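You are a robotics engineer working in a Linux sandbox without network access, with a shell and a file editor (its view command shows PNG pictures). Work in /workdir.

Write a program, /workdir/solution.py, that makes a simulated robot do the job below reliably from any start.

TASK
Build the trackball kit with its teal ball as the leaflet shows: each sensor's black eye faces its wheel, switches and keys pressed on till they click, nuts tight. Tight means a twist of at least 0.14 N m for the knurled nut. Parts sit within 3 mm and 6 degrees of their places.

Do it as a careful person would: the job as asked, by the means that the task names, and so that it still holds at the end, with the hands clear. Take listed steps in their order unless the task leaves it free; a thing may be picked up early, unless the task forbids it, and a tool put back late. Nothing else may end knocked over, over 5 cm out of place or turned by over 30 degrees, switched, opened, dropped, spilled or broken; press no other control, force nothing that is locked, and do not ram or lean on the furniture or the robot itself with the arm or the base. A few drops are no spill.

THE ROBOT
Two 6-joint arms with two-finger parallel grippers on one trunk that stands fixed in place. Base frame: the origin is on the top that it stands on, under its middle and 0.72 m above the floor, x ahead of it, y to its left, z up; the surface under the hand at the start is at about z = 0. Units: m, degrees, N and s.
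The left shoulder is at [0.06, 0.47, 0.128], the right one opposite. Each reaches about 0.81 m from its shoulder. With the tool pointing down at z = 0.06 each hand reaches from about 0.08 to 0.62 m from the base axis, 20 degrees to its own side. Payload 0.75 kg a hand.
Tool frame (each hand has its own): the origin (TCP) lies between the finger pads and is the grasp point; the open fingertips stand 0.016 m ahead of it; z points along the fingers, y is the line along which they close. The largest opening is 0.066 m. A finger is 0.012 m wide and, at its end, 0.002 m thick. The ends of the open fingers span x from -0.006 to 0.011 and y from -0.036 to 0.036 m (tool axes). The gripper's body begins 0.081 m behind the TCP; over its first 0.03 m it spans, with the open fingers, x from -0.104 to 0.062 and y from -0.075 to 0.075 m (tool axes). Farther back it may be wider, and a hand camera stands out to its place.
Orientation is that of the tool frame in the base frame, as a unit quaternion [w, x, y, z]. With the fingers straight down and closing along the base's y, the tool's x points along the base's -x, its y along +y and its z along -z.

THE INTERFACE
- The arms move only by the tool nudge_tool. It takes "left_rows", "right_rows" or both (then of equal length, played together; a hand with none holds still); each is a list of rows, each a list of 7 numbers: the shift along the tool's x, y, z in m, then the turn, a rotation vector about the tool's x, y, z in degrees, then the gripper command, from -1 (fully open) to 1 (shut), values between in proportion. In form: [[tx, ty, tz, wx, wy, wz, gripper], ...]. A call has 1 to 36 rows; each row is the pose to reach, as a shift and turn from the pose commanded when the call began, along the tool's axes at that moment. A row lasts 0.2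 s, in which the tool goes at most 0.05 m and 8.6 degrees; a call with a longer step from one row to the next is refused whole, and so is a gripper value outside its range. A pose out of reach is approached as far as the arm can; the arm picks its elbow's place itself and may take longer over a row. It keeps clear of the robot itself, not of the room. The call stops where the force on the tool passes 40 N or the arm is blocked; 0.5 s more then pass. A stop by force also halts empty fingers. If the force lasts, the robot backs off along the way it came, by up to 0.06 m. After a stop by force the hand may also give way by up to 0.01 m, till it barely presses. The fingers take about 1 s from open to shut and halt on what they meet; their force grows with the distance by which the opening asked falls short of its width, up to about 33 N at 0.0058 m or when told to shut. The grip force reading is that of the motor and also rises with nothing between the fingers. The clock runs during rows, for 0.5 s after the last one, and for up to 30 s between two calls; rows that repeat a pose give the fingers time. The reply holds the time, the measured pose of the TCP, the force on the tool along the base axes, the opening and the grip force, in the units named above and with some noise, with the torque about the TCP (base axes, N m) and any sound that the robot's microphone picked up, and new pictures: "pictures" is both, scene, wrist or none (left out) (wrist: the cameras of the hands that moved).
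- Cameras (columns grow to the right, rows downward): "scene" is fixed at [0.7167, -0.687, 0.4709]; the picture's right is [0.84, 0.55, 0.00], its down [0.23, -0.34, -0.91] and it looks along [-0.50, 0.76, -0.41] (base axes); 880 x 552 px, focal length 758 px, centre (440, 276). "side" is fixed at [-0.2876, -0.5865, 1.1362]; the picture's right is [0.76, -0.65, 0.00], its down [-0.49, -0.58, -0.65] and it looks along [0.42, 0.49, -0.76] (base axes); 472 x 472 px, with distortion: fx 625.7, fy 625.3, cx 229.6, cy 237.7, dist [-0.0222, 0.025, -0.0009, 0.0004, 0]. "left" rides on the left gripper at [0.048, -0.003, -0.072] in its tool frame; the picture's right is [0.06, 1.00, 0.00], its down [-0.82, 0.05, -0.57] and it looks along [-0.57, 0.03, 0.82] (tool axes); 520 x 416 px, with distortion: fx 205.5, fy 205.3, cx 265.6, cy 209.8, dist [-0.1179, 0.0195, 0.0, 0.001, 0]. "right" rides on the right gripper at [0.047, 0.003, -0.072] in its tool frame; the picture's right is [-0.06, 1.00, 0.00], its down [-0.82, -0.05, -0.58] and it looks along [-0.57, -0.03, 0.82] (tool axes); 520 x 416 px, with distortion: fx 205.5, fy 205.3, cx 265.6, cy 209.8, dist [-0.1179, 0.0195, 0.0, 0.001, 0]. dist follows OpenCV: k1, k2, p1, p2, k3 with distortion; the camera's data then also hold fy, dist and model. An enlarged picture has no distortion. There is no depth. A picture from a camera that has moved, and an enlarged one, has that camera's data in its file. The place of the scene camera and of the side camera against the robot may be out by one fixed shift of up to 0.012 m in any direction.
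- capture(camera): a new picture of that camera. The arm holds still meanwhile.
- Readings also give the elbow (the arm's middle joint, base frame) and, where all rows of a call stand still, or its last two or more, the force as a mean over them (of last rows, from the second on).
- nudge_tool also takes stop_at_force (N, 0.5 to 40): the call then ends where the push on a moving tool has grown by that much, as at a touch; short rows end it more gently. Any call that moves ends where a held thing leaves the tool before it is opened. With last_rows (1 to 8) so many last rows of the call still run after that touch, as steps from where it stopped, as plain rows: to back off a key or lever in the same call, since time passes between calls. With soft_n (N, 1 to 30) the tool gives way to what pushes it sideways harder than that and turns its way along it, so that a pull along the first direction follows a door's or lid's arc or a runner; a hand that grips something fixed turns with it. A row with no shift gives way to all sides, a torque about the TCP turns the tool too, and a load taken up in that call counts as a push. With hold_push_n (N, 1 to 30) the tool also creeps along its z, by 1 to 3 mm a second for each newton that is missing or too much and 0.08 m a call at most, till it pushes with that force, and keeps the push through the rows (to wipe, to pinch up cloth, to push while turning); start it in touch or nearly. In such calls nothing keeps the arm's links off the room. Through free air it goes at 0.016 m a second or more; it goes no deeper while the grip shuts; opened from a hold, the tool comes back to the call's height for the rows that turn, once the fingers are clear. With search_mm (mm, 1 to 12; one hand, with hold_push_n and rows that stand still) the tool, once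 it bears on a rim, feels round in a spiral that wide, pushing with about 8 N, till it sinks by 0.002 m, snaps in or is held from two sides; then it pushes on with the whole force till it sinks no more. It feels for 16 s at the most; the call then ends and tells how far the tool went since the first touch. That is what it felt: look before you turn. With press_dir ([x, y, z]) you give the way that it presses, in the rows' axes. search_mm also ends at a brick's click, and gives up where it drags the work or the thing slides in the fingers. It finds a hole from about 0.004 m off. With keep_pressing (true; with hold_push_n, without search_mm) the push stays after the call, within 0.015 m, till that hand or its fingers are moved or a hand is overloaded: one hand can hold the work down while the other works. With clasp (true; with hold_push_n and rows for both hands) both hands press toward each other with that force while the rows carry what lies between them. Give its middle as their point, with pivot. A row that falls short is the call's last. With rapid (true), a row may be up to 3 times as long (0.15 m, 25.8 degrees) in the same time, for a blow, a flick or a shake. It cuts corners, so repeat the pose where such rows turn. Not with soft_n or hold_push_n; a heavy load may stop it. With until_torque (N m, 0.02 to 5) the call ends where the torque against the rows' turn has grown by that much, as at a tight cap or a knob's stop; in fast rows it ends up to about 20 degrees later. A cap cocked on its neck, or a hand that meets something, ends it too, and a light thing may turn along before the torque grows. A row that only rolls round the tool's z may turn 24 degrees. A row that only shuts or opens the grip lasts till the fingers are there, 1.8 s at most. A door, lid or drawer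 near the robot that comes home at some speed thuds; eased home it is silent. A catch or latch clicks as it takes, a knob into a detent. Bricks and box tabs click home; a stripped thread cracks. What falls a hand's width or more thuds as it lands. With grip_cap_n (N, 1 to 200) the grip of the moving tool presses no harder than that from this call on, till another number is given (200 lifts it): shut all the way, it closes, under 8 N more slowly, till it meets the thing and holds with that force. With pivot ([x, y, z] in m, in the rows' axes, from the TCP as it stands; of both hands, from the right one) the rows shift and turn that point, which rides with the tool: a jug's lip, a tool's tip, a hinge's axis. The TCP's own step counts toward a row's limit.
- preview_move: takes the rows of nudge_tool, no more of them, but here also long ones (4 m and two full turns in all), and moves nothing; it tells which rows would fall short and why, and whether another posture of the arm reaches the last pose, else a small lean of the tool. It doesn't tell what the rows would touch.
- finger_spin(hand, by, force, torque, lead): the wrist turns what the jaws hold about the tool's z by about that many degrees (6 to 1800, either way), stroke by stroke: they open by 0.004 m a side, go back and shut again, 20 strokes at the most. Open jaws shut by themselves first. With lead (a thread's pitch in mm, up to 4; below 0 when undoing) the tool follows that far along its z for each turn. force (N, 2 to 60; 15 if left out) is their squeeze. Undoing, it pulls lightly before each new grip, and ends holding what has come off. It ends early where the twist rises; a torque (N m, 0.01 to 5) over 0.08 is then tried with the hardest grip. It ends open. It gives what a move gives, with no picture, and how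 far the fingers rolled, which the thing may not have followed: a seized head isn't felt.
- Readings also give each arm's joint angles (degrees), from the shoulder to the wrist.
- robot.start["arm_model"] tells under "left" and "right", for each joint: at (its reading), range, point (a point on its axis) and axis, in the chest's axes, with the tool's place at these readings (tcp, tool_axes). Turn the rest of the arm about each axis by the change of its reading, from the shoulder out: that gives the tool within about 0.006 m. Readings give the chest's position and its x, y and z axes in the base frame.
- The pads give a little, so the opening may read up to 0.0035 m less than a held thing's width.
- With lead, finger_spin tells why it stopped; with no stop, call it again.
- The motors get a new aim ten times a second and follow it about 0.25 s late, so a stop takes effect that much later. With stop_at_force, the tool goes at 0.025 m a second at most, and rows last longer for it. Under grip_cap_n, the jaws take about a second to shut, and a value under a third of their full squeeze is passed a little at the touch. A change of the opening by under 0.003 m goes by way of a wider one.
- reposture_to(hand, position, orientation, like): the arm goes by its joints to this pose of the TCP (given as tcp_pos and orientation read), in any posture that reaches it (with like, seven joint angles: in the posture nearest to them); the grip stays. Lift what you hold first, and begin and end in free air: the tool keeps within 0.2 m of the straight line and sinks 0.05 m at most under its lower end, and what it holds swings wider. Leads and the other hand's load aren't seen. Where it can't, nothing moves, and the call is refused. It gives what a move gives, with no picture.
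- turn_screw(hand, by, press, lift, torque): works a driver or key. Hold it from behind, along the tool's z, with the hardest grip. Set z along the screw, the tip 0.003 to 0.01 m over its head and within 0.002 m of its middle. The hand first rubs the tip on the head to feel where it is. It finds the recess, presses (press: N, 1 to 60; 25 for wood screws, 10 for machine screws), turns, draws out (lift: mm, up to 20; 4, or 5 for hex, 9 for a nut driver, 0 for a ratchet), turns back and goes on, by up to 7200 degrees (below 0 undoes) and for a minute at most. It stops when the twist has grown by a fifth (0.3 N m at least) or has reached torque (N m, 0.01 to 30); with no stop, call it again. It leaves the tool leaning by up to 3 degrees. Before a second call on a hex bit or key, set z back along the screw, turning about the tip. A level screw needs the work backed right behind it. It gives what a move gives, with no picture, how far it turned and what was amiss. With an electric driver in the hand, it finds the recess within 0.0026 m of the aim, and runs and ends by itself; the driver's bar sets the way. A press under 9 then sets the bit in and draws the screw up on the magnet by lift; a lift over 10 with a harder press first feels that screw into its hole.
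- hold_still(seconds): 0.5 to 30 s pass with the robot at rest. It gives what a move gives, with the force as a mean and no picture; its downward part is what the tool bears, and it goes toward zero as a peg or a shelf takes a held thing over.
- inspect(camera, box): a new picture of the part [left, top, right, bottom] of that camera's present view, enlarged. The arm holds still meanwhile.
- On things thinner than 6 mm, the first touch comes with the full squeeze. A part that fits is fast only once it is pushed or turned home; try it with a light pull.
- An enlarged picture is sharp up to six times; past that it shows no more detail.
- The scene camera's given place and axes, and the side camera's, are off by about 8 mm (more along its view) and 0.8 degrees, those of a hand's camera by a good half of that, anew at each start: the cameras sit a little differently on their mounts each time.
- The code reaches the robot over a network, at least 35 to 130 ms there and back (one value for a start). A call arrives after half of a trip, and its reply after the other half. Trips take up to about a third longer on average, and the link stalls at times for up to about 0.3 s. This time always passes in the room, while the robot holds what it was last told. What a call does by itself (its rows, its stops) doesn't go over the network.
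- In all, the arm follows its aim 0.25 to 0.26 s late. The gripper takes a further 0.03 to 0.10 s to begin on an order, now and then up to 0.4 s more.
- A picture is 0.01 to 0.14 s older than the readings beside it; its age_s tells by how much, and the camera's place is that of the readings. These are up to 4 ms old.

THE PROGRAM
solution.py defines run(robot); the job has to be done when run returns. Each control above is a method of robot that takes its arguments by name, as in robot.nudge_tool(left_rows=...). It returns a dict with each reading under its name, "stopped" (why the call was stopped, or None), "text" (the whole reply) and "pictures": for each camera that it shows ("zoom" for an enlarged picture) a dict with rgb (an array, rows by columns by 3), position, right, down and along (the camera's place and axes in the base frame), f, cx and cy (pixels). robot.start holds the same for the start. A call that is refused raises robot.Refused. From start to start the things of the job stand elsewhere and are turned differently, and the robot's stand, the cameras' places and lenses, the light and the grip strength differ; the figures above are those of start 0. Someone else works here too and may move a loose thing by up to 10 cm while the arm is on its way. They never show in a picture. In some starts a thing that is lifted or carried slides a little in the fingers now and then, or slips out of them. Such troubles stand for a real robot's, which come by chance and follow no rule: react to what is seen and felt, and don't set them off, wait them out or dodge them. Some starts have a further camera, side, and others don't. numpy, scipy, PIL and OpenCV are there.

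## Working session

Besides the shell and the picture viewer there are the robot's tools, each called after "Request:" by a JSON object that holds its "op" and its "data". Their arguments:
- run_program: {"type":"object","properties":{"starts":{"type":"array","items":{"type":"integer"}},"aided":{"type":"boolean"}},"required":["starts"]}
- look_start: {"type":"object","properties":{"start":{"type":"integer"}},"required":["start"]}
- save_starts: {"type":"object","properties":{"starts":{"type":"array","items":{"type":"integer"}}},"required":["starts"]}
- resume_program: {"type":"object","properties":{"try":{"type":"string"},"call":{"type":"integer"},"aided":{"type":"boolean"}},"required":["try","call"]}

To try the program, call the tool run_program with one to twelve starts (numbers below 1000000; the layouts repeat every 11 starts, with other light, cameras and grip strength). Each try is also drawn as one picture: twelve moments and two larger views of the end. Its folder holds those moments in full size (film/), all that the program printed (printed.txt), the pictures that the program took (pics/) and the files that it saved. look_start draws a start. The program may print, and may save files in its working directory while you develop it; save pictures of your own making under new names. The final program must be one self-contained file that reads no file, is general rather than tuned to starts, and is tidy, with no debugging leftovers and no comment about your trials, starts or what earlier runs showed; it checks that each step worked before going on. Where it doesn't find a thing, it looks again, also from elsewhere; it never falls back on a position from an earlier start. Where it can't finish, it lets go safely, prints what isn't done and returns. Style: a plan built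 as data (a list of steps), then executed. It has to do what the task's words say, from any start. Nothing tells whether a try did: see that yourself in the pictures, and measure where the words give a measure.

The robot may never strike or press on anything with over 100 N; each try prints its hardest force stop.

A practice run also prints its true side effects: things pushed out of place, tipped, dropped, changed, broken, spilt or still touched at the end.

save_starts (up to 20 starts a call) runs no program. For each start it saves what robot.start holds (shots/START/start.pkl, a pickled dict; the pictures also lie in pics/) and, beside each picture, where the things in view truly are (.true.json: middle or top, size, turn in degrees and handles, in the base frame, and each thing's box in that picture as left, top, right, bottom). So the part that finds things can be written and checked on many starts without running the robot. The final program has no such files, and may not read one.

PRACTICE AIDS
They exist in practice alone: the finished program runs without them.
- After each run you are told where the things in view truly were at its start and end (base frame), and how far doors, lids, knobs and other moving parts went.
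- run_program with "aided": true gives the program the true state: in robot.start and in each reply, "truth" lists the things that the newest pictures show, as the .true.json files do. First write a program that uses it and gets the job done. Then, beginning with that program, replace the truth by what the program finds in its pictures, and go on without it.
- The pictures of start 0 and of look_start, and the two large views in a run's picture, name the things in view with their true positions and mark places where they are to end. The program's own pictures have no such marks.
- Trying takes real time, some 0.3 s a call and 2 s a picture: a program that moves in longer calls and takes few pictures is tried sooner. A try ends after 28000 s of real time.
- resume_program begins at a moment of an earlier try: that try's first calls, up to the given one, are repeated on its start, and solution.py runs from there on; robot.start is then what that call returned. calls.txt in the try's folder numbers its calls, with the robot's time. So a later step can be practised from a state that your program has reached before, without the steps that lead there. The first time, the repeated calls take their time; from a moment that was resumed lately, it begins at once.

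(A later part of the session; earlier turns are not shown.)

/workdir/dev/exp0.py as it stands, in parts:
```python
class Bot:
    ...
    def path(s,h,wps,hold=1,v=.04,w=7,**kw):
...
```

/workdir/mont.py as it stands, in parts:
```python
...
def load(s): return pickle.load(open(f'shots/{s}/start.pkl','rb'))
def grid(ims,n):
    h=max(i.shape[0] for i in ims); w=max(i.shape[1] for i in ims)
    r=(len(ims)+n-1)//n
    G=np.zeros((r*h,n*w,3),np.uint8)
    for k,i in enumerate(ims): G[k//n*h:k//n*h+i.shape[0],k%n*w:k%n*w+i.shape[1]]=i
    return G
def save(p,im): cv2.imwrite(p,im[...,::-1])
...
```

```bash
cd /workdir && cat dev/lib.py dev/fitbase.py dev/rec.py dev/e5.py mont.py
```

```text
import sys,glob,pickle,os
sys.path.insert(0,'/workdir')
for _f in sorted(glob.glob('/workdir/src/*.py')): exec(compile(open(_f).read(),_f,'exec'))
from mont import grid,save,load
np.set_printoptions(suppress=True,linewidth=200,precision=2)
def campose(p):
    R=np.array([p['right'],p['down'],p['along']]).T;u,_,v=np.linalg.svd(R)
    return frame(u@v,np.array(p['position'])*1e3)
def draw(view,shape,blockers=Shape(),im=None,col=(255,0,255),s=1):
    im=cv2.resize(view.rgb,None,fx=s,fy=s,interpolation=cv2.INTER_CUBIC) if im is None else im
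    for u in edge_samples(view,shape,blockers,most=3000)[1]:
        x,y=np.round((u+.5)*s-.5).astype(int);im[y,x]=col
    return im
def bundle(make,P,items,free,dev,rounds=(4,3,2,1.5,1.1,1.1),sig=2.0,verbose=True):
    """items: list of [views,pose,blockers,prior]"""
    P=dict(P);P0=dict(P)
    for sg in rounds:
        S=make(P);n=len(free);H=np.eye(n)/sig**2;g=np.array([(P0[k]-P[k])/sig**2 for k in free])
        D=[(make({**P,k:P[k]+.01}).edges[:,:6]-S.edges[:,:6])/.01 for k in free];D=np.array(D)
        qs=[]
        for it in items:
            f=refine(it[0],S,it[1],dev,it[2],prior=it[3],blurs=(sg*1.5,sg));it[1]=f.pose;qs.append(f.quality)
            Sp=S.at(f.pose);W=Sp.edges[:,13].copy();Sp.edges[:,13]=np.arange(len(W))
            A=[];B=[];w=[];r=[]
            for v in it[0]:
                pts,pix,nor,idx=edge_samples(v,Sp,it[2],most=2000);idx=idx.astype(int)
                if len(pts)<9: continue
                e=Sp.edges[idx];t=(np.linalg.norm(pts-e[:,:3],axis=1)/np.linalg.norm(e[:,3:6]-e[:,:3],axis=1))[None,:,None]
                d=(D[:,idx,:3]*(1-t)+D[:,idx,3:]*t)@f.pose[:3,:3].T
                J=pixel_rates(v,pts,nor,f.pose[:3,3]);fo,tr=match_edges(*edge_profiles(v,pix,nor,int(3*sg+3)),np.zeros(len(pts)),sg)
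                A.append(J);B.append((d*J[None,:,:3]).sum(2).T);w.append(tr*W[idx]*.1);r.append(fo)
            if not A: continue
            A,B,w,r=map(np.concatenate,(A,B,w,r));St=np.diag(dev**-2.)
            Haa=np.linalg.inv(A.T*w@A+St);Hab=A.T*w@B
            H+=B.T*w@B-Hab.T@Haa@Hab;g+=B.T*w@r-Hab.T@Haa@(A.T*w@r-St@twist_between(it[3],f.pose))
        d=np.linalg.solve(H,g)
        for k,x in zip(free,d): P[k]+=x
        if verbose: print(sg,'q',np.round(np.mean(qs),3),np.round(min(qs),2),'step',np.round(abs(d).max(),2))
    sd=np.sqrt(np.diag(np.linalg.inv(H)))
    print({k:round(float(v),2) for k,v in P.items()});print('loose',{k:round(float(s),2) for k,s in zip(free,sd) if s>.15})
    return P
from lib import *
def fork(P):
    w=P['fw']/2;n=P['fn'];t=P['ft'];z0=P['h'];z1=P['fz'];zc=P['fzc'];zb=P['fzb'];v=P['fv']
    s=box(t,2*w,z0,zb,'blue',weights=(.3,1,0))
    for a in (0,180):
        s=s+(box(t,w-n,zb,zc,'blue',weights=(0,.7,0)).at(shift(0,(w+n)/2))+prism(rectangle(t,w-n)+[0,(w+n)/2],zc,z1,'blue',upper=rectangle(t,w-v)+[0,(w+v)/2],weights=(0,1,1))).at(spin(z=a))
    return s
def slot(P): return box(P['st'],P['sw'],P['h'],P['sz'],'blue')+rim(rectangle(P['sit'],P['siw']),P['sz']+.001,.0001)
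def make(P):
    s=prism(rectangle(P['W'],P['y1']-P['y0'],P['r']),0,P['h'],'dark',weights=(.3,.3,1)).at(shift(0,(P['y0']+P['y1'])/2))
    row=join(fork(P).at(shift(x,P['off'])) for x in (-P['f1'],P['f1'],P['f3']))+slot(P).at(shift(P['sx'],P['off']))
    s=s+row
    s=s+(join(fork(P).at(shift(x,-P['off'])) for x in (-P['f1'],P['f1'],P['f3']))+slot(P).at(shift(P['sx'],-P['off']))).at(spin(z=-90))
    s=s+join(fork(P).at(shift(x,-P['ioff'])) for x in (-P['f1'],P['f1'])).at(spin(z=45))
    for g in (-1,1):
        s=s+box(P['pw'],P['pd'],P['h'],P['pz'],'blue').at(shift(g*P['px'],P['py']))
        s=s+(rod(P['gr'],P['h'],P['pz'],'blue')+rod(P['gr2'],P['pz'],P['gz'],'blue',weights=(0,.5,0))).at(shift(g*P['gx'],P['py']))
        s=s+(rod(P['cr'],P['h'],P['cz'],'steel',weights=(.2,.5,1))+rod(P['cr2'],P['cz'],P['cz2'],'steel',weights=(0,1,.5))).at(shift(g*P['cx'],0))
        s=s+rod(P['nr'],P['h'],P['nz'],'steel',weights=(0,.5,0)).at(shift(g*P['nx'],P['ny']))
    return s
P=dict(W=150,y0=-148.5,y1=48.5,r=12,h=12,fw=11.5,fn=2.3,ft=2.6,fz=38,fzc=34.5,fzb=30,fv=3.9,off=23,ioff=23.5,f1=9,f3=22.7,sx=40,st=8.8,sw=23.8,sz=28,sit=6.5,siw=21.5,pw=15,pd=22.5,pz=18,px=27,py=-73.5,gr=4.5,gr2=2,gz=25,gx=47,cr=7,cz=47,cr2=2.5,cz2=70,cx=54.5,nr=2.5,nz=20,nx=39,ny=-118)
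if __name__=='__main__':
    items=[]
    for run,c in (('009_start5',(295,-15)),('009_start10',(311,-20))):
        L=pickle.load(open(f'runs/{run}/log.pkl','rb'))
        for i in range(0,40,5):
            vs=[View(l['pic'],campose(l['pic'])) for l in L[i+1:i+5]]
            T=shift(c[0]+50,c[1])@spin(z=-90);S=make(P);dev=spread(30,30,10,3,3,5)
            best=None
            for v in vs[:2]:
              for a in (-3,0,3):
                sc,T1=slide(v,S,T@spin(z=a),90,cell=6)
                f=refine(vs,S,T1,dev,prior=T,blurs=(10,6,4,2.5,1.6))
                if best is None or f.quality>best.quality: best=f
            print(i,round(best.quality,2),twist_between(T,best.pose)*[1,1,1,57,57,57])
            items.append([vs,best.pose,Shape(),T])
    P=bundle(make,P,items,[k for k in P if k not in('W','sit','siw')],dev,rounds=(5,4,4,3,3,2,2,1.5,1.5,1.1,1.1,1.1))
    pickle.dump((P,[it[1] for it in items]),open('dev/base.pkl','wb'))
    for it in items: print(twist_between(it[3],it[1])*[1,1,1,57,57,57])
    save('v/a.png',grid([draw(items[i][0][j],make(P).at(items[i][1]),s=1.5) for i,j in ((0,0),(2,1),(4,1),(12,2))],2))

import pickle, time, traceback
class Recorder:
    def __init__(s,robot): s._r=robot; s.start=robot.start; s.Refused=robot.Refused; s.log=[]; s.notes=[]
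    def __getattr__(s,name):
        def call(**kw):
            r=getattr(s._r,name)(**kw)
            s.log.append((name,kw,{k:(v if k!='pictures' else {c:{a:b for a,b in p.items() if a!='rgb'} for c,p in v.items()}) for k,v in r.items()}))
            return r
        return call
    def note(s,*a): s.notes.append((len(s.log),)+a)
_run=run
def run(robot):
    global REC
    REC=Recorder(robot)
    try: _run(REC)
    except Exception: traceback.print_exc(); print(traceback.format_exc()[-900:])
    finally:
        st={k:(v if k!='pictures' else {c:{a:b for a,b in p.items() if a!='rgb'} for c,p in v.items()}) for k,v in robot.start.items()}
        pickle.dump((st,REC.log,REC.notes),open('log.pkl','wb'))

def run(robot):
    A={h:Arm(robot,h) for h in('left','right')}
    for h,sg in (('left',1),('right',-1)):
        A[h].move(shift(300,sg*400,200)@DOWN)
    for h,sg in (('left',1),('right',-1)):
        a=A[h]
        for y in (470,310,150):
            a.move(shift(300,sg*y,200)@spin(z=90*sg)@DOWN);a.settle()
            for x in (30,250):
                robot.inspect(camera=h,box=[x,0,x+250,200]);robot.note('survey',h)
        for w in (66,30,6):
            a.set_opening(w);a.settle()
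            robot.inspect(camera=h,box=[170,120,370,280]);robot.note('fingers',h,a.width)
        a.grip=-1
        for yaw,p in ((0,(340,30,120)),(90,(310,20,100)),(170,(280,20,110))):
            T=shift(p[0],sg*p[1],p[2])@spin(z=-sg*yaw)@DOWN
            a.move(T);a.settle()
            robot.inspect(camera=h,box=[110,0,420,248]);robot.note('base',h)
        a.move(shift(300,sg*100,180)@DOWN);a.settle()
        robot.inspect(camera=h,box=[70,80,460,392]);robot.note('leaflet',h)
        rng=np.random.default_rng(1)
        T0=shift(300,sg*(0 if sg<0 else 250),130)@spin(z=-sg*60)@DOWN
        a.move(T0)
        for i in range(14):
            T=displaced(T0,rng.normal(size=6)*[2,2,4,.01,.01,.02]) if i%2==0 else T
            q0=a.angles.copy();l0=a.lead.copy();a.move(T);robot.note('fine',h,twist_between(T,a.pose),q0,l0,a.angles.copy(),a.links.solve(T))
        a.move(shift(300,sg*400,200)@DOWN)
    a=A['right' if robot.start['pictures']['scene']['position'][1]<0 else 'left']
    s=robot.start['pictures']['scene'];C=camera_pose(s)
    if abs(s['position'][0]-.3)<.4:
        p=np.array([300,-200 if a.side=='right' else 200,250]);d=unit(p-C[:3,3]);z=unit(np.array([0,0,-1])+d*d[2])
        R=frame(np.array([-d,np.cross(z,-d),z]).T,p)
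        for k in (0,90):
          if a.links.leeway(a.links.solve(R@spin(z=k)))>0:
            a.move(R@spin(z=k));a.set_opening(20)
            for back,w in ((20,75),(100,180)):
                u=View(s,C).project(p-z*back);robot.inspect(camera='scene',box=[int(u[0]-w),int(max(0,u[1]-w)),int(u[0]+w),int(u[1]+w)]);robot.note('hand',a.side,a.pose)
import pickle,cv2,numpy as np,sys
def load(s): return pickle.load(open(f'shots/{s}/start.pkl','rb'))
def grid(ims,n):
    h=max(i.shape[0] for i in ims); w=max(i.shape[1] for i in ims)
    r=(len(ims)+n-1)//n
    G=np.zeros((r*h,n*w,3),np.uint8)
    for k,i in enumerate(ims): G[k//n*h:k//n*h+i.shape[0],k%n*w:k%n*w+i.shape[1]]=i
    return G
def save(p,im): cv2.imwrite(p,im[...,::-1])
if __name__=='__main__':
    D=[load(s) for s in range(11)]
    save('v/side.png',grid([d['pictures']['side']['rgb'] for d in D],4))
    save('v/scene.png',grid([d['pictures']['scene']['rgb'] for d in D[1:5]],2))
    for s,d in enumerate(D):
        print(s,d['left_tcp_pos'],d['right_tcp_pos'],d['chest position'],d['arm_model']['left']['point'][0],d['arm_model']['right']['point'][0],d['pictures']['scene']['position'],d['pictures']['side']['position'],d['pictures']['left']['f'],d['pictures']['left']['dist'],d['pictures']['left']['rgb'].shape)
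```

Request:
{"op": "run_program", "data": {"starts": [100,101,102,103,104,105,106,107,108,109,110], "aided": true}}

```text
start 100: the program ran to its end; ended at 119 s after 110 calls; force stops 0; side effects: none; picture: runs/011_start100/film.png
truly, at the start (base frame, m): trackball base middle [0.305, 0.0, 0.036], turned -90.0 degrees; slotted roller middle [0.237, 0.209, 0.032], turned -90.0 degrees; slotted roller middle [0.277, 0.209, 0.032], turned -90.0 degrees; idler roller middle [0.317, 0.218, 0.032], turned -90.0 degrees; wheel sensor middle [0.485, 0.217, 0.015], turned 40.0 degrees; wheel sensor middle [0.304, -0.205, 0.015], turned -85.0 degrees; top plate middle [0.495, 0.228, 0.008], turned 165.0 degrees; thumb wheel ring middle [0.438, 0.382, 0.005], turned 137.0 degrees; resin ball middle [0.406, -0.171, 0.033], turned -77.0 degrees; switch board middle [0.058, -0.144, 0.007], turned 117.0 degrees; wrist rest middle [0.4, -0.361, 0.012], turned 120.0 degrees; knurled nut middle [0.093, -0.034, 0.008], turned -136.0 degrees; knurled nut middle [0.129, 0.234, 0.008], turned 99.0 degrees; key switch middle [0.368, 0.16, 0.011], turned 178.0 degrees; key switch middle [0.281, -0.135, 0.011], turned -155.0 degrees; key cap middle [0.146, 0.007, 0.008], turned -122.0 degrees
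truly, at the end (base frame, m): trackball base middle [0.305, 0.0, 0.036], turned -90.0 degrees; slotted roller middle [0.237, 0.209, 0.032], turned -90.0 degrees; slotted roller middle [0.277, 0.209, 0.032], turned -90.0 degrees; idler roller middle [0.317, 0.218, 0.032], turned -90.0 degrees; wheel sensor middle [0.485, 0.217, 0.015], turned 40.0 degrees; wheel sensor middle [0.304, -0.205, 0.015], turned -85.0 degrees; top plate middle [0.495, 0.228, 0.008], turned 165.0 degrees; thumb wheel ring middle [0.438, 0.382, 0.005], turned 137.0 degrees; resin ball middle [0.406, -0.171, 0.033], turned -77.0 degrees; switch board middle [0.058, -0.144, 0.007], turned 117.0 degrees; wrist rest middle [0.4, -0.361, 0.012], turned 120.0 degrees; knurled nut middle [0.093, -0.034, 0.008], turned -136.0 degrees; knurled nut middle [0.129, 0.234, 0.008], turned 99.0 degrees; key switch middle [0.368, 0.16, 0.011], turned 178.0 degrees; key switch middle [0.281, -0.135, 0.011], turned -155.0 degrees; key cap middle [0.146, 0.007, 0.008], turned -122.0 degrees

start 101: the program ran to its end; ended at 127 s after 110 calls; force stops 0; side effects: none; picture: runs/011_start101/film.png
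truly, at the start (base frame, m): trackball base middle [0.295, -0.009, 0.036], turned -93.0 degrees; slotted roller middle [0.237, 0.235, 0.032], turned -83.0 degrees; slotted roller middle [0.276, 0.24, 0.032], turned -83.0 degrees; idler roller middle [0.315, 0.255, 0.032], turned -83.0 degrees; wheel sensor middle [0.32, 0.342, 0.015], turned 125.0 degrees; wheel sensor middle [0.182, 0.286, 0.015], turned 93.0 degrees; top plate middle [0.417, 0.164, 0.008], turned -86.0 degrees; thumb wheel ring middle [0.417, 0.353, 0.005], turned 33.0 degrees; resin ball middle [0.268, -0.189, 0.026], turned -94.0 degrees; switch board middle [0.126, -0.032, 0.007], turned -60.0 degrees; wrist rest middle [0.348, -0.181, 0.012], turned -83.0 degrees; knurled nut middle [0.124, 0.14, 0.008], turned 26.0 degrees; knurled nut middle [0.113, 0.085, 0.008], turned -105.0 degrees; key switch middle [0.241, -0.123, 0.011], turned 108.0 degrees; key switch middle [0.316, -0.295, 0.011], turned 102.0 degrees; key cap middle [0.493, -0.267, 0.008], turned 46.0 degrees
truly, at the end (base frame, m): trackball base middle [0.295, -0.009, 0.036], turned -93.0 degrees; slotted roller middle [0.237, 0.235, 0.032], turned -83.0 degrees; slotted roller middle [0.276, 0.24, 0.032], turned -83.0 degrees; idler roller middle [0.315, 0.255, 0.032], turned -83.0 degrees; wheel sensor middle [0.32, 0.342, 0.015], turned 125.0 degrees; wheel sensor middle [0.182, 0.286, 0.015], turned 93.0 degrees; top plate middle [0.417, 0.164, 0.008], turned -86.0 degrees; thumb wheel ring middle [0.417, 0.353, 0.005], turned 33.0 degrees; resin ball middle [0.268, -0.189, 0.026], turned -94.0 degrees; switch board middle [0.126, -0.032, 0.007], turned -60.0 degrees; wrist rest middle [0.348, -0.181, 0.012], turned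 -83.0 degrees; knurled nut middle [0.124, 0.14, 0.008], turned 26.0 degrees; knurled nut middle [0.113, 0.085, 0.008], turned -105.0 degrees; key switch middle [0.241, -0.123, 0.011], turned 108.0 degrees; key switch middle [0.316, -0.295, 0.011], turned 102.0 degrees; key cap middle [0.493, -0.267, 0.008], turned 46.0 degrees

start 102: the program ran to its end; ended at 108 s after 102 calls; force stops 0; side effects: none; picture: runs/011_start102/film.png
truly, at the start (base frame, m): trackball base middle [0.283, -0.001, 0.036], turned -91.0 degrees; slotted roller middle [0.179, 0.233, 0.032], turned -81.0 degrees; slotted roller middle [0.218, 0.239, 0.032], turned -81.0 degrees; idler roller middle [0.256, 0.255, 0.032], turned -81.0 degrees; wheel sensor middle [0.295, -0.173, 0.015], turned 130.0 degrees; wheel sensor middle [0.374, 0.123, 0.025], turned 170.0 degrees; top plate middle [0.362, 0.18, 0.008], turned -90.0 degrees; thumb wheel ring middle [0.503, 0.271, 0.005], turned -142.0 degrees; resin ball middle [0.201, -0.17, 0.026], turned 60.0 degrees; switch board middle [0.046, -0.113, 0.007], turned 165.0 degrees; wrist rest middle [0.079, -0.258, 0.012], turned 154.0 degrees; knurled nut middle [0.396, 0.286, 0.008], turned 68.0 degrees; knurled nut middle [0.109, 0.103, 0.008], turned 0.0 degrees; key switch middle [0.407, 0.079, 0.011], turned -24.0 degrees; key switch middle [0.292, -0.119, 0.011], turned -35.0 degrees; key cap middle [0.39, -0.249, 0.008], turned 21.0 degrees
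truly, at the end (base frame, m): trackball base middle [0.283, -0.001, 0.036], turned -91.0 degrees; slotted roller middle [0.179, 0.233, 0.032], turned -81.0 degrees; slotted roller middle [0.218, 0.239, 0.032], turned -81.0 degrees; idler roller middle [0.256, 0.255, 0.032], turned -81.0 degrees; wheel sensor middle [0.295, -0.173, 0.015], turned 130.0 degrees; wheel sensor middle [0.374, 0.123, 0.025], turned 170.0 degrees; top plate middle [0.362, 0.18, 0.008], turned -90.0 degrees; thumb wheel ring middle [0.503, 0.271, 0.005], turned -142.0 degrees; resin ball middle [0.201, -0.17, 0.026], turned 60.0 degrees; switch board middle [0.046, -0.113, 0.007], turned 165.0 degrees; wrist rest middle [0.079, -0.258, 0.012], turned 154.0 degrees; knurled nut middle [0.396, 0.286, 0.008], turned 68.0 degrees; knurled nut middle [0.109, 0.103, 0.008], turned 0.0 degrees; key switch middle [0.407, 0.079, 0.011], turned -24.0 degrees; key switch middle [0.292, -0.119, 0.011], turned -35.0 degrees; key cap middle [0.39, -0.249, 0.008], turned 21.0 degrees

start 103: the program ran to its end; ended at 117 s after 110 calls; force stops 0; side effects: none; picture: runs/011_start103/film.png
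truly, at the start (base frame, m): trackball base middle [0.311, 0.08, 0.036], turned -90.0 degrees; slotted roller middle [0.234, 0.286, 0.032], turned -93.0 degrees; slotted roller middle [0.274, 0.284, 0.032], turned -93.0 degrees; idler roller middle [0.314, 0.292, 0.032], turned -93.0 degrees; wheel sensor middle [0.217, -0.032, 0.015], turned -172.0 degrees; wheel sensor middle [0.42, 0.368, 0.025], turned -24.0 degrees; top plate middle [0.44, 0.297, 0.008], turned -95.0 degrees; thumb wheel ring middle [0.288, 0.383, 0.005], turned 177.0 degrees; resin ball middle [0.332, -0.103, 0.026], turned 12.0 degrees; switch board middle [0.118, 0.122, 0.007], turned 88.0 degrees; wrist rest middle [0.408, -0.241, 0.012], turned -177.0 degrees; knurled nut middle [0.164, 0.21, 0.008], turned 144.0 degrees; knurled nut middle [0.609, 0.363, 0.008], turned 25.0 degrees; key switch middle [0.338, -0.042, 0.011], turned 12.0 degrees; key switch middle [0.439, 0.052, 0.011], turned 165.0 degrees; key cap middle [0.31, -0.17, 0.008], turned 155.0 degrees
truly, at the end (base frame, m): trackball base middle [0.311, 0.08, 0.036], turned -90.0 degrees; slotted roller middle [0.234, 0.286, 0.032], turned -93.0 degrees; slotted roller middle [0.274, 0.284, 0.032], turned -93.0 degrees; idler roller middle [0.314, 0.292, 0.032], turned -93.0 degrees; wheel sensor middle [0.217, -0.032, 0.015], turned -172.0 degrees; wheel sensor middle [0.42, 0.368, 0.025], turned -24.0 degrees; top plate middle [0.44, 0.297, 0.008], turned -95.0 degrees; thumb wheel ring middle [0.288, 0.383, 0.005], turned 177.0 degrees; resin ball middle [0.332, -0.103, 0.026], turned 12.0 degrees; switch board middle [0.118, 0.122, 0.007], turned 88.0 degrees; wrist rest middle [0.408, -0.241, 0.012], turned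 -177.0 degrees; knurled nut middle [0.164, 0.21, 0.008], turned 144.0 degrees; knurled nut middle [0.609, 0.363, 0.008], turned 25.0 degrees; key switch middle [0.338, -0.042, 0.011], turned 12.0 degrees; key switch middle [0.439, 0.052, 0.011], turned 165.0 degrees; key cap middle [0.31, -0.17, 0.008], turned 155.0 degrees

start 104: the program ran to its end; ended at 111 s after 102 calls; force stops 0; side effects: none; picture: runs/011_start104/film.png
truly, at the start (base frame, m): trackball base middle [0.295, -0.015, 0.036], turned -90.0 degrees; slotted roller middle [0.244, 0.247, 0.032], turned -91.0 degrees; slotted roller middle [0.284, 0.246, 0.032], turned -91.0 degrees; idler roller middle [0.325, 0.255, 0.032], turned -91.0 degrees; wheel sensor middle [0.13, 0.267, 0.015], turned 73.0 degrees; wheel sensor middle [0.431, 0.013, 0.015], turned 171.0 degrees; top plate middle [0.473, 0.246, 0.008], turned -130.0 degrees; thumb wheel ring middle [0.284, 0.441, 0.005], turned 168.0 degrees; resin ball middle [0.1, -0.144, 0.026], turned -162.0 degrees; switch board middle [0.153, -0.219, 0.007], turned 7.0 degrees; wrist rest middle [0.404, -0.352, 0.012], turned 24.0 degrees; knurled nut middle [0.161, 0.26, 0.008], turned 34.0 degrees; knurled nut middle [0.231, 0.333, 0.008], turned -134.0 degrees; key switch middle [0.452, -0.069, 0.011], turned 55.0 degrees; key switch middle [0.248, 0.106, 0.011], turned 139.0 degrees; key cap middle [0.118, 0.102, 0.008], turned 105.0 degrees
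truly, at the end (base frame, m): trackball base middle [0.295, -0.015, 0.036], turned -90.0 degrees; slotted roller middle [0.244, 0.247, 0.032], turned -91.0 degrees; slotted roller middle [0.284, 0.246, 0.032], turned -91.0 degrees; idler roller middle [0.325, 0.255, 0.032], turned -91.0 degrees; wheel sensor middle [0.13, 0.267, 0.015], turned 73.0 degrees; wheel sensor middle [0.431, 0.013, 0.015], turned 171.0 degrees; top plate middle [0.473, 0.246, 0.008], turned -130.0 degrees; thumb wheel ring middle [0.284, 0.441, 0.005], turned 168.0 degrees; resin ball middle [0.1, -0.144, 0.026], turned -162.0 degrees; switch board middle [0.153, -0.219, 0.007], turned 7.0 degrees; wrist rest middle [0.404, -0.352, 0.012], turned 24.0 degrees; knurled nut middle [0.161, 0.26, 0.008], turned 34.0 degrees; knurled nut middle [0.231, 0.333, 0.008], turned -134.0 degrees; key switch middle [0.452, -0.069, 0.011], turned 55.0 degrees; key switch middle [0.248, 0.106, 0.011], turned 139.0 degrees; key cap middle [0.118, 0.102, 0.008], turned 105.0 degrees

start 105: the program ran to its end; ended at 121 s after 110 calls; force stops 0; side effects: none; picture: runs/011_start105/film.png
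truly, at the start (base frame, m): trackball base middle [0.305, -0.035, 0.036], turned 1.0 degrees; slotted roller middle [0.246, 0.231, 0.032], turned -78.0 degrees; slotted roller middle [0.285, 0.239, 0.032], turned -78.0 degrees; idler roller middle [0.322, 0.257, 0.032], turned -78.0 degrees; wheel sensor middle [0.412, 0.353, 0.015], turned 27.0 degrees; wheel sensor middle [0.138, 0.087, 0.015], turned -47.0 degrees; top plate middle [0.101, 0.263, 0.008], turned -107.0 degrees; thumb wheel ring middle [0.368, 0.445, 0.005], turned 13.0 degrees; resin ball middle [0.293, -0.249, 0.026], turned 14.0 degrees; switch board middle [0.136, -0.22, 0.007], turned -19.0 degrees; wrist rest middle [0.425, -0.296, 0.012], turned 123.0 degrees; knurled nut middle [0.469, 0.192, 0.008], turned 115.0 degrees; knurled nut middle [0.214, 0.351, 0.008], turned -178.0 degrees; key switch middle [0.058, -0.049, 0.011], turned -59.0 degrees; key switch middle [0.344, -0.192, 0.011], turned -74.0 degrees; key cap middle [0.412, 0.196, 0.008], turned -133.0 degrees
truly, at the end (base frame, m): trackball base middle [0.305, -0.035, 0.036], turned 1.0 degrees; slotted roller middle [0.246, 0.231, 0.032], turned -78.0 degrees; slotted roller middle [0.285, 0.239, 0.032], turned -78.0 degrees; idler roller middle [0.322, 0.257, 0.032], turned -78.0 degrees; wheel sensor middle [0.412, 0.353, 0.015], turned 27.0 degrees; wheel sensor middle [0.138, 0.087, 0.015], turned -47.0 degrees; top plate middle [0.101, 0.263, 0.008], turned -107.0 degrees; thumb wheel ring middle [0.368, 0.445, 0.005], turned 13.0 degrees; resin ball middle [0.293, -0.249, 0.026], turned 14.0 degrees; switch board middle [0.136, -0.22, 0.007], turned -19.0 degrees; wrist rest middle [0.425, -0.296, 0.012],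 turned 123.0 degrees; knurled nut middle [0.469, 0.192, 0.008], turned 115.0 degrees; knurled nut middle [0.214, 0.351, 0.008], turned -178.0 degrees; key switch middle [0.058, -0.049, 0.011], turned -59.0 degrees; key switch middle [0.344, -0.192, 0.011], turned -74.0 degrees; key cap middle [0.412, 0.196, 0.008], turned -133.0 degrees

start 106: the program ran to its end; ended at 111 s after 102 calls; force stops 0; side effects: none; picture: runs/011_start106/film.png
truly, at the start (base frame, m): trackball base middle [0.331, 0.007, 0.036], turned -88.0 degrees; slotted roller middle [0.171, 0.223, 0.032], turned -54.0 degrees; slotted roller middle [0.203, 0.246, 0.032], turned -54.0 degrees; idler roller middle [0.23, 0.278, 0.032], turned -54.0 degrees; wheel sensor middle [0.255, -0.111, 0.015], turned 117.0 degrees; wheel sensor middle [0.404, 0.153, 0.025], turned 115.0 degrees; top plate middle [0.428, 0.209, 0.008], turned -89.0 degrees; thumb wheel ring middle [0.293, 0.427, 0.005], turned 28.0 degrees; resin ball middle [0.333, -0.139, 0.026], turned 134.0 degrees; switch board middle [0.126, -0.101, 0.007], turned -90.0 degrees; wrist rest middle [0.149, -0.242, 0.012], turned -62.0 degrees; knurled nut middle [0.191, -0.088, 0.008], turned -54.0 degrees; knurled nut middle [0.173, 0.371, 0.008], turned -156.0 degrees; key switch middle [0.179, 0.006, 0.011], turned 28.0 degrees; key switch middle [0.304, -0.222, 0.011], turned 93.0 degrees; key cap middle [0.437, -0.24, 0.008], turned 74.0 degrees
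truly, at the end (base frame, m): trackball base middle [0.331, 0.007, 0.036], turned -88.0 degrees; slotted roller middle [0.171, 0.223, 0.032], turned -54.0 degrees; slotted roller middle [0.203, 0.246, 0.032], turned -54.0 degrees; idler roller middle [0.23, 0.278, 0.032], turned -54.0 degrees; wheel sensor middle [0.255, -0.111, 0.015], turned 117.0 degrees; wheel sensor middle [0.404, 0.153, 0.025], turned 115.0 degrees; top plate middle [0.428, 0.209, 0.008], turned -89.0 degrees; thumb wheel ring middle [0.293, 0.427, 0.005], turned 28.0 degrees; resin ball middle [0.333, -0.139, 0.026], turned 134.0 degrees; switch board middle [0.126, -0.101, 0.007], turned -90.0 degrees; wrist rest middle [0.149, -0.242, 0.012], turned -62.0 degrees; knurled nut middle [0.191, -0.088, 0.008], turned -54.0 degrees; knurled nut middle [0.173, 0.371, 0.008], turned -156.0 degrees; key switch middle [0.179, 0.006, 0.011], turned 28.0 degrees; key switch middle [0.304, -0.222, 0.011], turned 93.0 degrees; key cap middle [0.437, -0.24, 0.008], turned 74.0 degrees

start 107: the program ran to its end; ended at 108 s after 102 calls; force stops 0; side effects: none; picture: runs/011_start107/film.png
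truly, at the start (base frame, m): trackball base middle [0.305, -0.02, 0.036], turned -87.0 degrees; slotted roller middle [0.209, 0.185, 0.032], turned -76.0 degrees; slotted roller middle [0.248, 0.194, 0.032], turned -76.0 degrees; idler roller middle [0.285, 0.213, 0.032], turned -76.0 degrees; wheel sensor middle [0.436, 0.062, 0.015], turned 124.0 degrees; wheel sensor middle [0.393, 0.323, 0.015], turned -138.0 degrees; top plate middle [0.447, 0.214, 0.008], turned -107.0 degrees; thumb wheel ring middle [0.367, 0.394, 0.005], turned 23.0 degrees; resin ball middle [0.428, -0.17, 0.033], turned -85.0 degrees; switch board middle [0.147, -0.085, 0.007], turned 78.0 degrees; wrist rest middle [0.135, -0.218, 0.012], turned 156.0 degrees; knurled nut middle [0.083, 0.139, 0.008], turned 29.0 degrees; knurled nut middle [0.142, 0.153, 0.008], turned -144.0 degrees; key switch middle [0.406, -0.24, 0.011], turned 127.0 degrees; key switch middle [0.475, -0.052, 0.011], turned -141.0 degrees; key cap middle [0.465, -0.313, 0.008], turned -52.0 degrees
truly, at the end (base frame, m): trackball base middle [0.305, -0.02, 0.036], turned -87.0 degrees; slotted roller middle [0.209, 0.185, 0.032], turned -76.0 degrees; slotted roller middle [0.248, 0.194, 0.032], turned -76.0 degrees; idler roller middle [0.285, 0.213, 0.032], turned -76.0 degrees; wheel sensor middle [0.436, 0.062, 0.015], turned 124.0 degrees; wheel sensor middle [0.393, 0.323, 0.015], turned -138.0 degrees; top plate middle [0.447, 0.214, 0.008], turned -107.0 degrees; thumb wheel ring middle [0.367, 0.394, 0.005], turned 23.0 degrees; resin ball middle [0.428, -0.17, 0.033], turned -85.0 degrees; switch board middle [0.147, -0.085, 0.007], turned 78.0 degrees; wrist rest middle [0.135, -0.218, 0.012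], turned 156.0 degrees; knurled nut middle [0.083, 0.139, 0.008], turned 29.0 degrees; knurled nut middle [0.142, 0.153, 0.008], turned -144.0 degrees; key switch middle [0.406, -0.24, 0.011], turned 127.0 degrees; key switch middle [0.475, -0.052, 0.011], turned -141.0 degrees; key cap middle [0.465, -0.313, 0.008], turned -52.0 degrees

start 108: the program ran to its end; ended at 116 s after 110 calls; force stops 0; side effects: none; picture: runs/011_start108/film.png
truly, at the start (base frame, m): trackball base middle [0.355, 0.078, 0.036], turned 176.0 degrees; slotted roller middle [0.217, 0.301, 0.032], turned -90.0 degrees; slotted roller middle [0.257, 0.301, 0.032], turned -90.0 degrees; idler roller middle [0.297, 0.31, 0.032], turned -90.0 degrees; wheel sensor middle [0.178, 0.309, 0.015], turned 102.0 degrees; wheel sensor middle [0.489, 0.365, 0.015], turned 36.0 degrees; top plate middle [0.389, 0.294, 0.008], turned -84.0 degrees; thumb wheel ring middle [0.499, 0.476, 0.005], turned 44.0 degrees; resin ball middle [0.427, -0.137, 0.026], turned 145.0 degrees; switch board middle [0.181, -0.089, 0.007], turned 85.0 degrees; wrist rest middle [0.32, -0.196, 0.012], turned 91.0 degrees; knurled nut middle [0.118, 0.351, 0.008], turned -81.0 degrees; knurled nut middle [0.309, 0.505, 0.008], turned 101.0 degrees; key switch middle [0.139, -0.006, 0.011], turned 129.0 degrees; key switch middle [0.164, 0.146, 0.011], turned 115.0 degrees; key cap middle [0.232, 0.155, 0.008], turned 146.0 degrees
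truly, at the end (base frame, m): trackball base middle [0.355, 0.078, 0.036], turned 176.0 degrees; slotted roller middle [0.217, 0.301, 0.032], turned -90.0 degrees; slotted roller middle [0.257, 0.301, 0.032], turned -90.0 degrees; idler roller middle [0.297, 0.31, 0.032], turned -90.0 degrees; wheel sensor middle [0.178, 0.309, 0.015], turned 102.0 degrees; wheel sensor middle [0.489, 0.365, 0.015], turned 36.0 degrees; top plate middle [0.389, 0.294, 0.008], turned -84.0 degrees; thumb wheel ring middle [0.499, 0.476, 0.005], turned 44.0 degrees; resin ball middle [0.427, -0.137, 0.026], turned 145.0 degrees; switch board middle [0.181, -0.089, 0.007], turned 85.0 degrees; wrist rest middle [0.32, -0.196, 0.012], turned 91.0 degrees; knurled nut middle [0.118, 0.351, 0.008], turned -81.0 degrees; knurled nut middle [0.309, 0.505, 0.008], turned 101.0 degrees; key switch middle [0.139, -0.006, 0.011], turned 129.0 degrees; key switch middle [0.164, 0.146, 0.011], turned 115.0 degrees; key cap middle [0.232, 0.155, 0.008], turned 146.0 degrees

start 109: the program ran to its end; ended at 121 s after 110 calls; force stops 0; side effects: none; picture: runs/011_start109/film.png
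truly, at the start (base frame, m): trackball base middle [0.311, -0.02, 0.036], turned -90.0 degrees; slotted roller middle [0.192, 0.203, 0.032], turned -87.0 degrees; slotted roller middle [0.232, 0.204, 0.032], turned -87.0 degrees; idler roller middle [0.272, 0.216, 0.032], turned -87.0 degrees; wheel sensor middle [0.326, 0.271, 0.015], turned 20.0 degrees; wheel sensor middle [0.224, 0.371, 0.015], turned 164.0 degrees; top plate middle [0.424, 0.155, 0.008], turned -86.0 degrees; thumb wheel ring middle [0.488, 0.318, 0.005], turned -4.0 degrees; resin ball middle [0.282, -0.154, 0.026], turned -158.0 degrees; switch board middle [0.225, -0.296, 0.007], turned -155.0 degrees; wrist rest middle [0.055, -0.206, 0.012], turned 38.0 degrees; knurled nut middle [0.324, 0.329, 0.008], turned 92.0 degrees; knurled nut middle [0.074, -0.001, 0.008], turned -120.0 degrees; key switch middle [0.176, 0.044, 0.011], turned -90.0 degrees; key switch middle [0.323, 0.093, 0.011], turned 81.0 degrees; key cap middle [0.345, -0.19, 0.008], turned -7.0 degrees
truly, at the end (base frame, m): trackball base middle [0.311, -0.02, 0.036], turned -90.0 degrees; slotted roller middle [0.192, 0.203, 0.032], turned -87.0 degrees; slotted roller middle [0.232, 0.204, 0.032], turned -87.0 degrees; idler roller middle [0.272, 0.216, 0.032], turned -87.0 degrees; wheel sensor middle [0.326, 0.271, 0.015], turned 20.0 degrees; wheel sensor middle [0.224, 0.371, 0.015], turned 164.0 degrees; top plate middle [0.424, 0.155, 0.008], turned -86.0 degrees; thumb wheel ring middle [0.488, 0.318, 0.005], turned -4.0 degrees; resin ball middle [0.282, -0.154, 0.026], turned -158.0 degrees; switch board middle [0.225, -0.296, 0.007], turned -155.0 degrees; wrist rest middle [0.055, -0.206, 0.012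], turned 38.0 degrees; knurled nut middle [0.324, 0.329, 0.008], turned 92.0 degrees; knurled nut middle [0.074, -0.001, 0.008], turned -120.0 degrees; key switch middle [0.176, 0.044, 0.011], turned -90.0 degrees; key switch middle [0.323, 0.093, 0.011], turned 81.0 degrees; key cap middle [0.345, -0.19, 0.008], turned -7.0 degrees

start 110: the program ran to its end; ended at 106 s after 102 calls; force stops 0; side effects: none; picture: runs/011_start110/film.png
truly, at the start (base frame, m): trackball base middle [0.285, 0.037, 0.036], turned -89.0 degrees; slotted roller middle [0.225, 0.332, 0.032], turned -93.0 degrees; slotted roller middle [0.265, 0.33, 0.032], turned -93.0 degrees; idler roller middle [0.305, 0.336, 0.032], turned -93.0 degrees; wheel sensor middle [0.267, -0.078, 0.015], turned -75.0 degrees; wheel sensor middle [0.157, 0.335, 0.015], turned 139.0 degrees; top plate middle [0.398, 0.288, 0.008], turned -90.0 degrees; thumb wheel ring middle [0.489, 0.485, 0.005], turned 52.0 degrees; resin ball middle [0.352, -0.102, 0.026], turned -174.0 degrees; switch board middle [0.353, -0.278, 0.007], turned -15.0 degrees; wrist rest middle [0.075, -0.152, 0.012], turned 176.0 degrees; knurled nut middle [0.147, 0.266, 0.008], turned -159.0 degrees; knurled nut middle [0.481, 0.348, 0.008], turned -83.0 degrees; key switch middle [0.244, -0.217, 0.011], turned -164.0 degrees; key switch middle [0.288, 0.147, 0.011], turned 128.0 degrees; key cap middle [0.344, 0.186, 0.008], turned -106.0 degrees
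truly, at the end (base frame, m): trackball base middle [0.285, 0.037, 0.036], turned -89.0 degrees; slotted roller middle [0.225, 0.332, 0.032], turned -93.0 degrees; slotted roller middle [0.265, 0.33, 0.032], turned -93.0 degrees; idler roller middle [0.305, 0.336, 0.032], turned -93.0 degrees; wheel sensor middle [0.267, -0.078, 0.015], turned -75.0 degrees; wheel sensor middle [0.157, 0.335, 0.015], turned 139.0 degrees; top plate middle [0.398, 0.288, 0.008], turned -90.0 degrees; thumb wheel ring middle [0.489, 0.485, 0.005], turned 52.0 degrees; resin ball middle [0.352, -0.102, 0.026], turned -174.0 degrees; switch board middle [0.353, -0.278, 0.007], turned -15.0 degrees; wrist rest middle [0.075, -0.152, 0.012], turned 176.0 degrees; knurled nut middle [0.147, 0.266, 0.008], turned -159.0 degrees; knurled nut middle [0.481, 0.348, 0.008], turned -83.0 degrees; key switch middle [0.244, -0.217, 0.011], turned -164.0 degrees; key switch middle [0.288, 0.147, 0.011], turned 128.0 degrees; key cap middle [0.344, 0.186, 0.008], turned -106.0 degrees
```

```bash
cd /workdir && ls runs/011_start100/pics | head -8; cat >> dev/lib.py <<'EOF'
import json
def loadrun(run):
    d=run if os.path.isdir(run) else f'/workdir/runs/{run}'
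    st,log,notes=pickle.load(open(d+'/log.pkl','rb'));return d,st,log,notes
def runpics(d,log):
    """index of call -> picture with rgb loader"""
    files=sorted(f for f in glob.glob(d+'/pics/*_zoom.png'));files.sort(key=lambda f:int(os.path.basename(f).split('_')[0]))
    idx=[i for i,l in enumerate(log) if l[0]=='inspect']
    files=files[len(files)-len(idx):]
    return dict(zip(idx,files))
def getpic(log,files,i):
    p=dict(log[i][2]['pictures']['zoom']);p['rgb']=cv2.imread(files[i])[...,::-1].copy();return p
EOF
cat > dev/t1.py <<'EOF'
from lib import *
ims=[]
for s in range(100,111):
    d,st,log,notes=loadrun(f'011_start{s}');F=runpics(d,log)
    n=[x for x in notes if x[1]=='leaflet']
    ims.append(getpic(log,F,n[s%2][0]-1)['rgb'])
save('v/a.png',grid(ims,4))
d,st,log,notes=loadrun('011_start100');F=runpics(d,log)
save('v/b.png',grid([getpic(log,F,x[0]-1)['rgb'] for x in notes if x[1]=='survey'],4))
EOF
cd /workdir && PYTHONPATH=dev python dev/t1.py
```

```text
000_left.json
000_left.png
000_right.json
000_right.png
000_scene.json
000_scene.png
000_side.json
000_side.pngTraceback (most recent call last):
  File "/workdir/dev/t1.py", line 1, in <module>
    from lib import *
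  File "/workdir/dev/lib.py", line 3, in <module>
    for _f in sorted(glob.glob('/workdir/src/*.py')): exec(compile(open(_f).read(),_f,'exec'))
                                                      ~~~~^^^^^^^^^^^^^^^^^^^^^^^^^^^^^^^^^^^^
  File "/workdir/src/a_geometry.py", line 4, in <module>
    import cv2
ModuleNotFoundError: No module named 'cv2'
```

View /workdir/v/a.png

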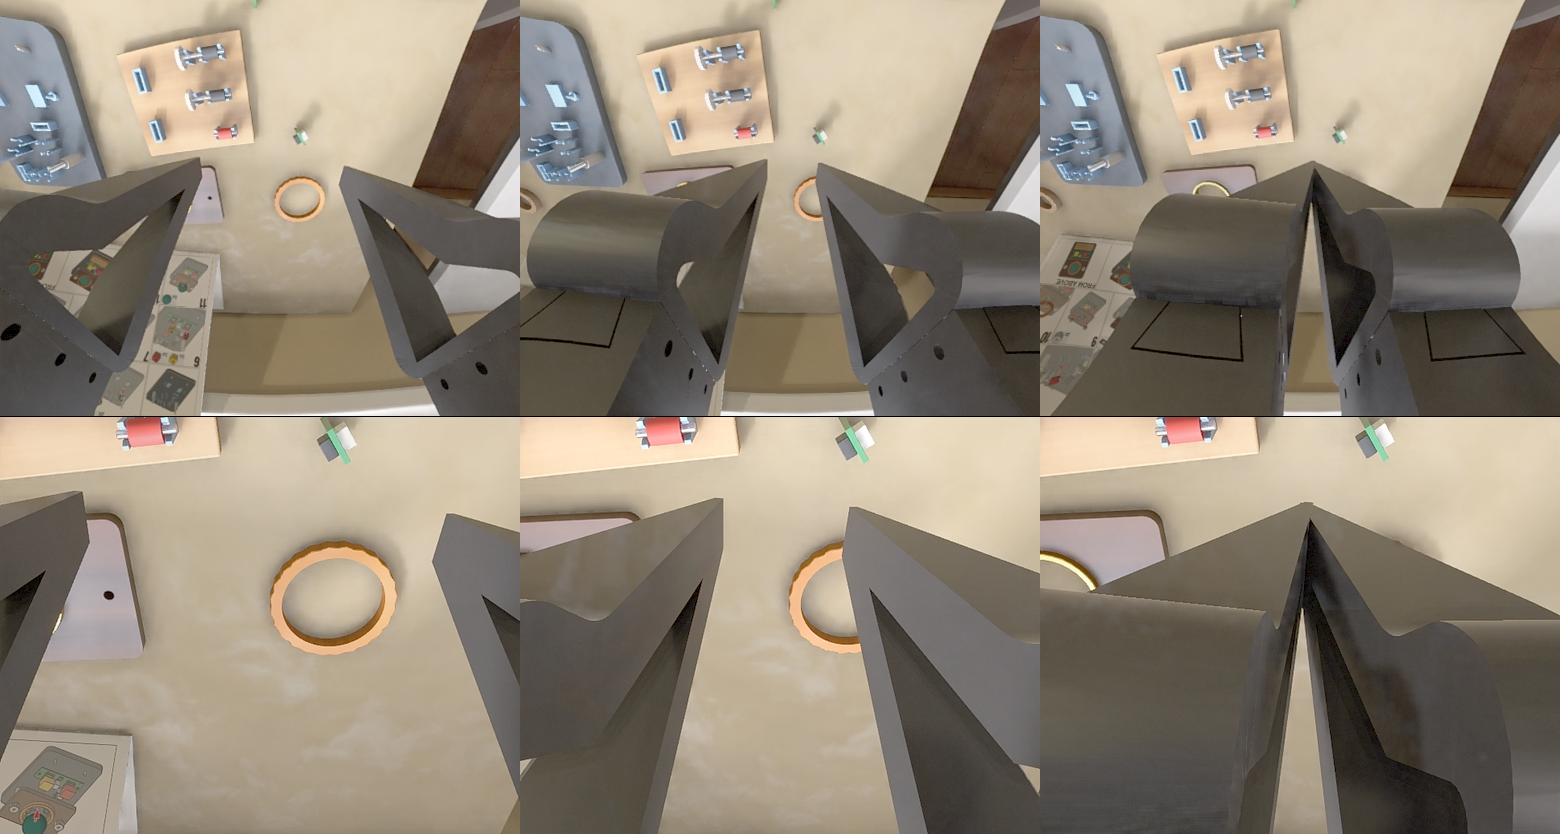

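View /workdir/v/b.png

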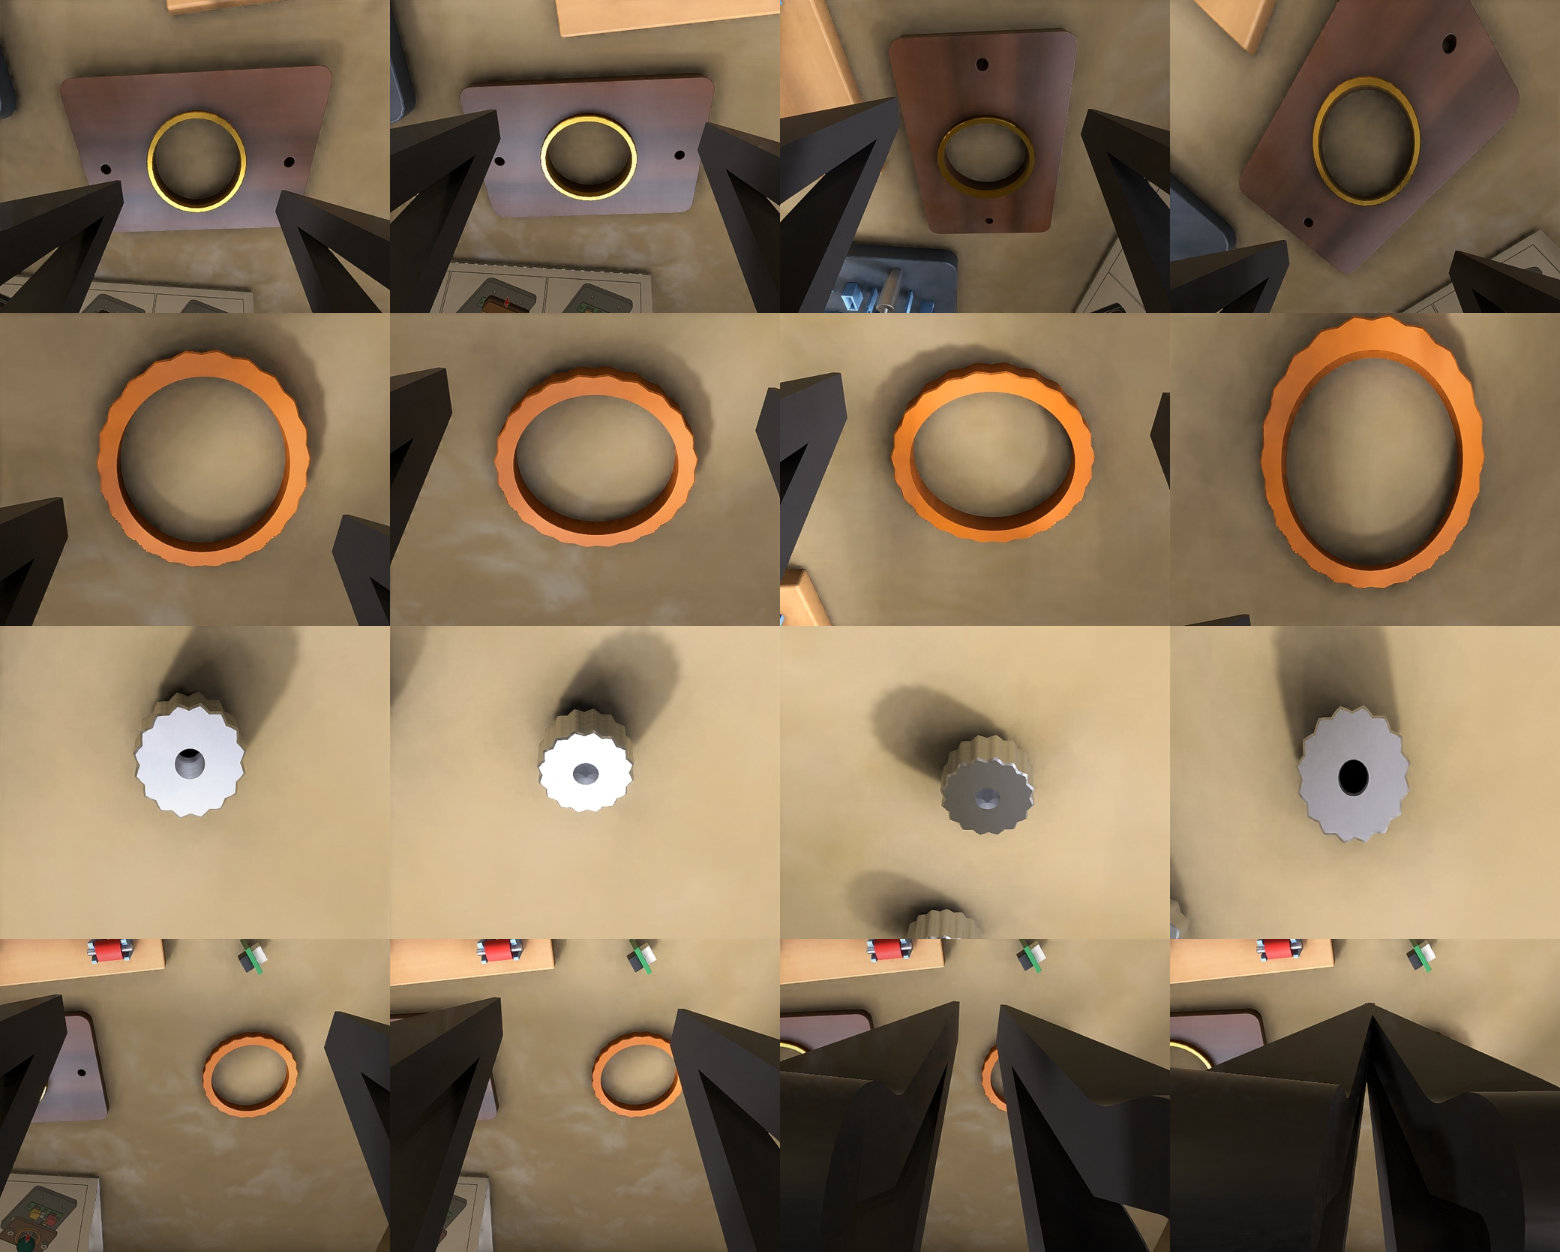

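```bash
cd /workdir && python dev/t1.py && python - <<'EOF'
import cv2
for n in 'ab':
    im=cv2.imread(f'v/{n}.png');print(im.shape)
EOF
```

```text
(1251, 2080, 3)
(1251, 2080, 3)
```

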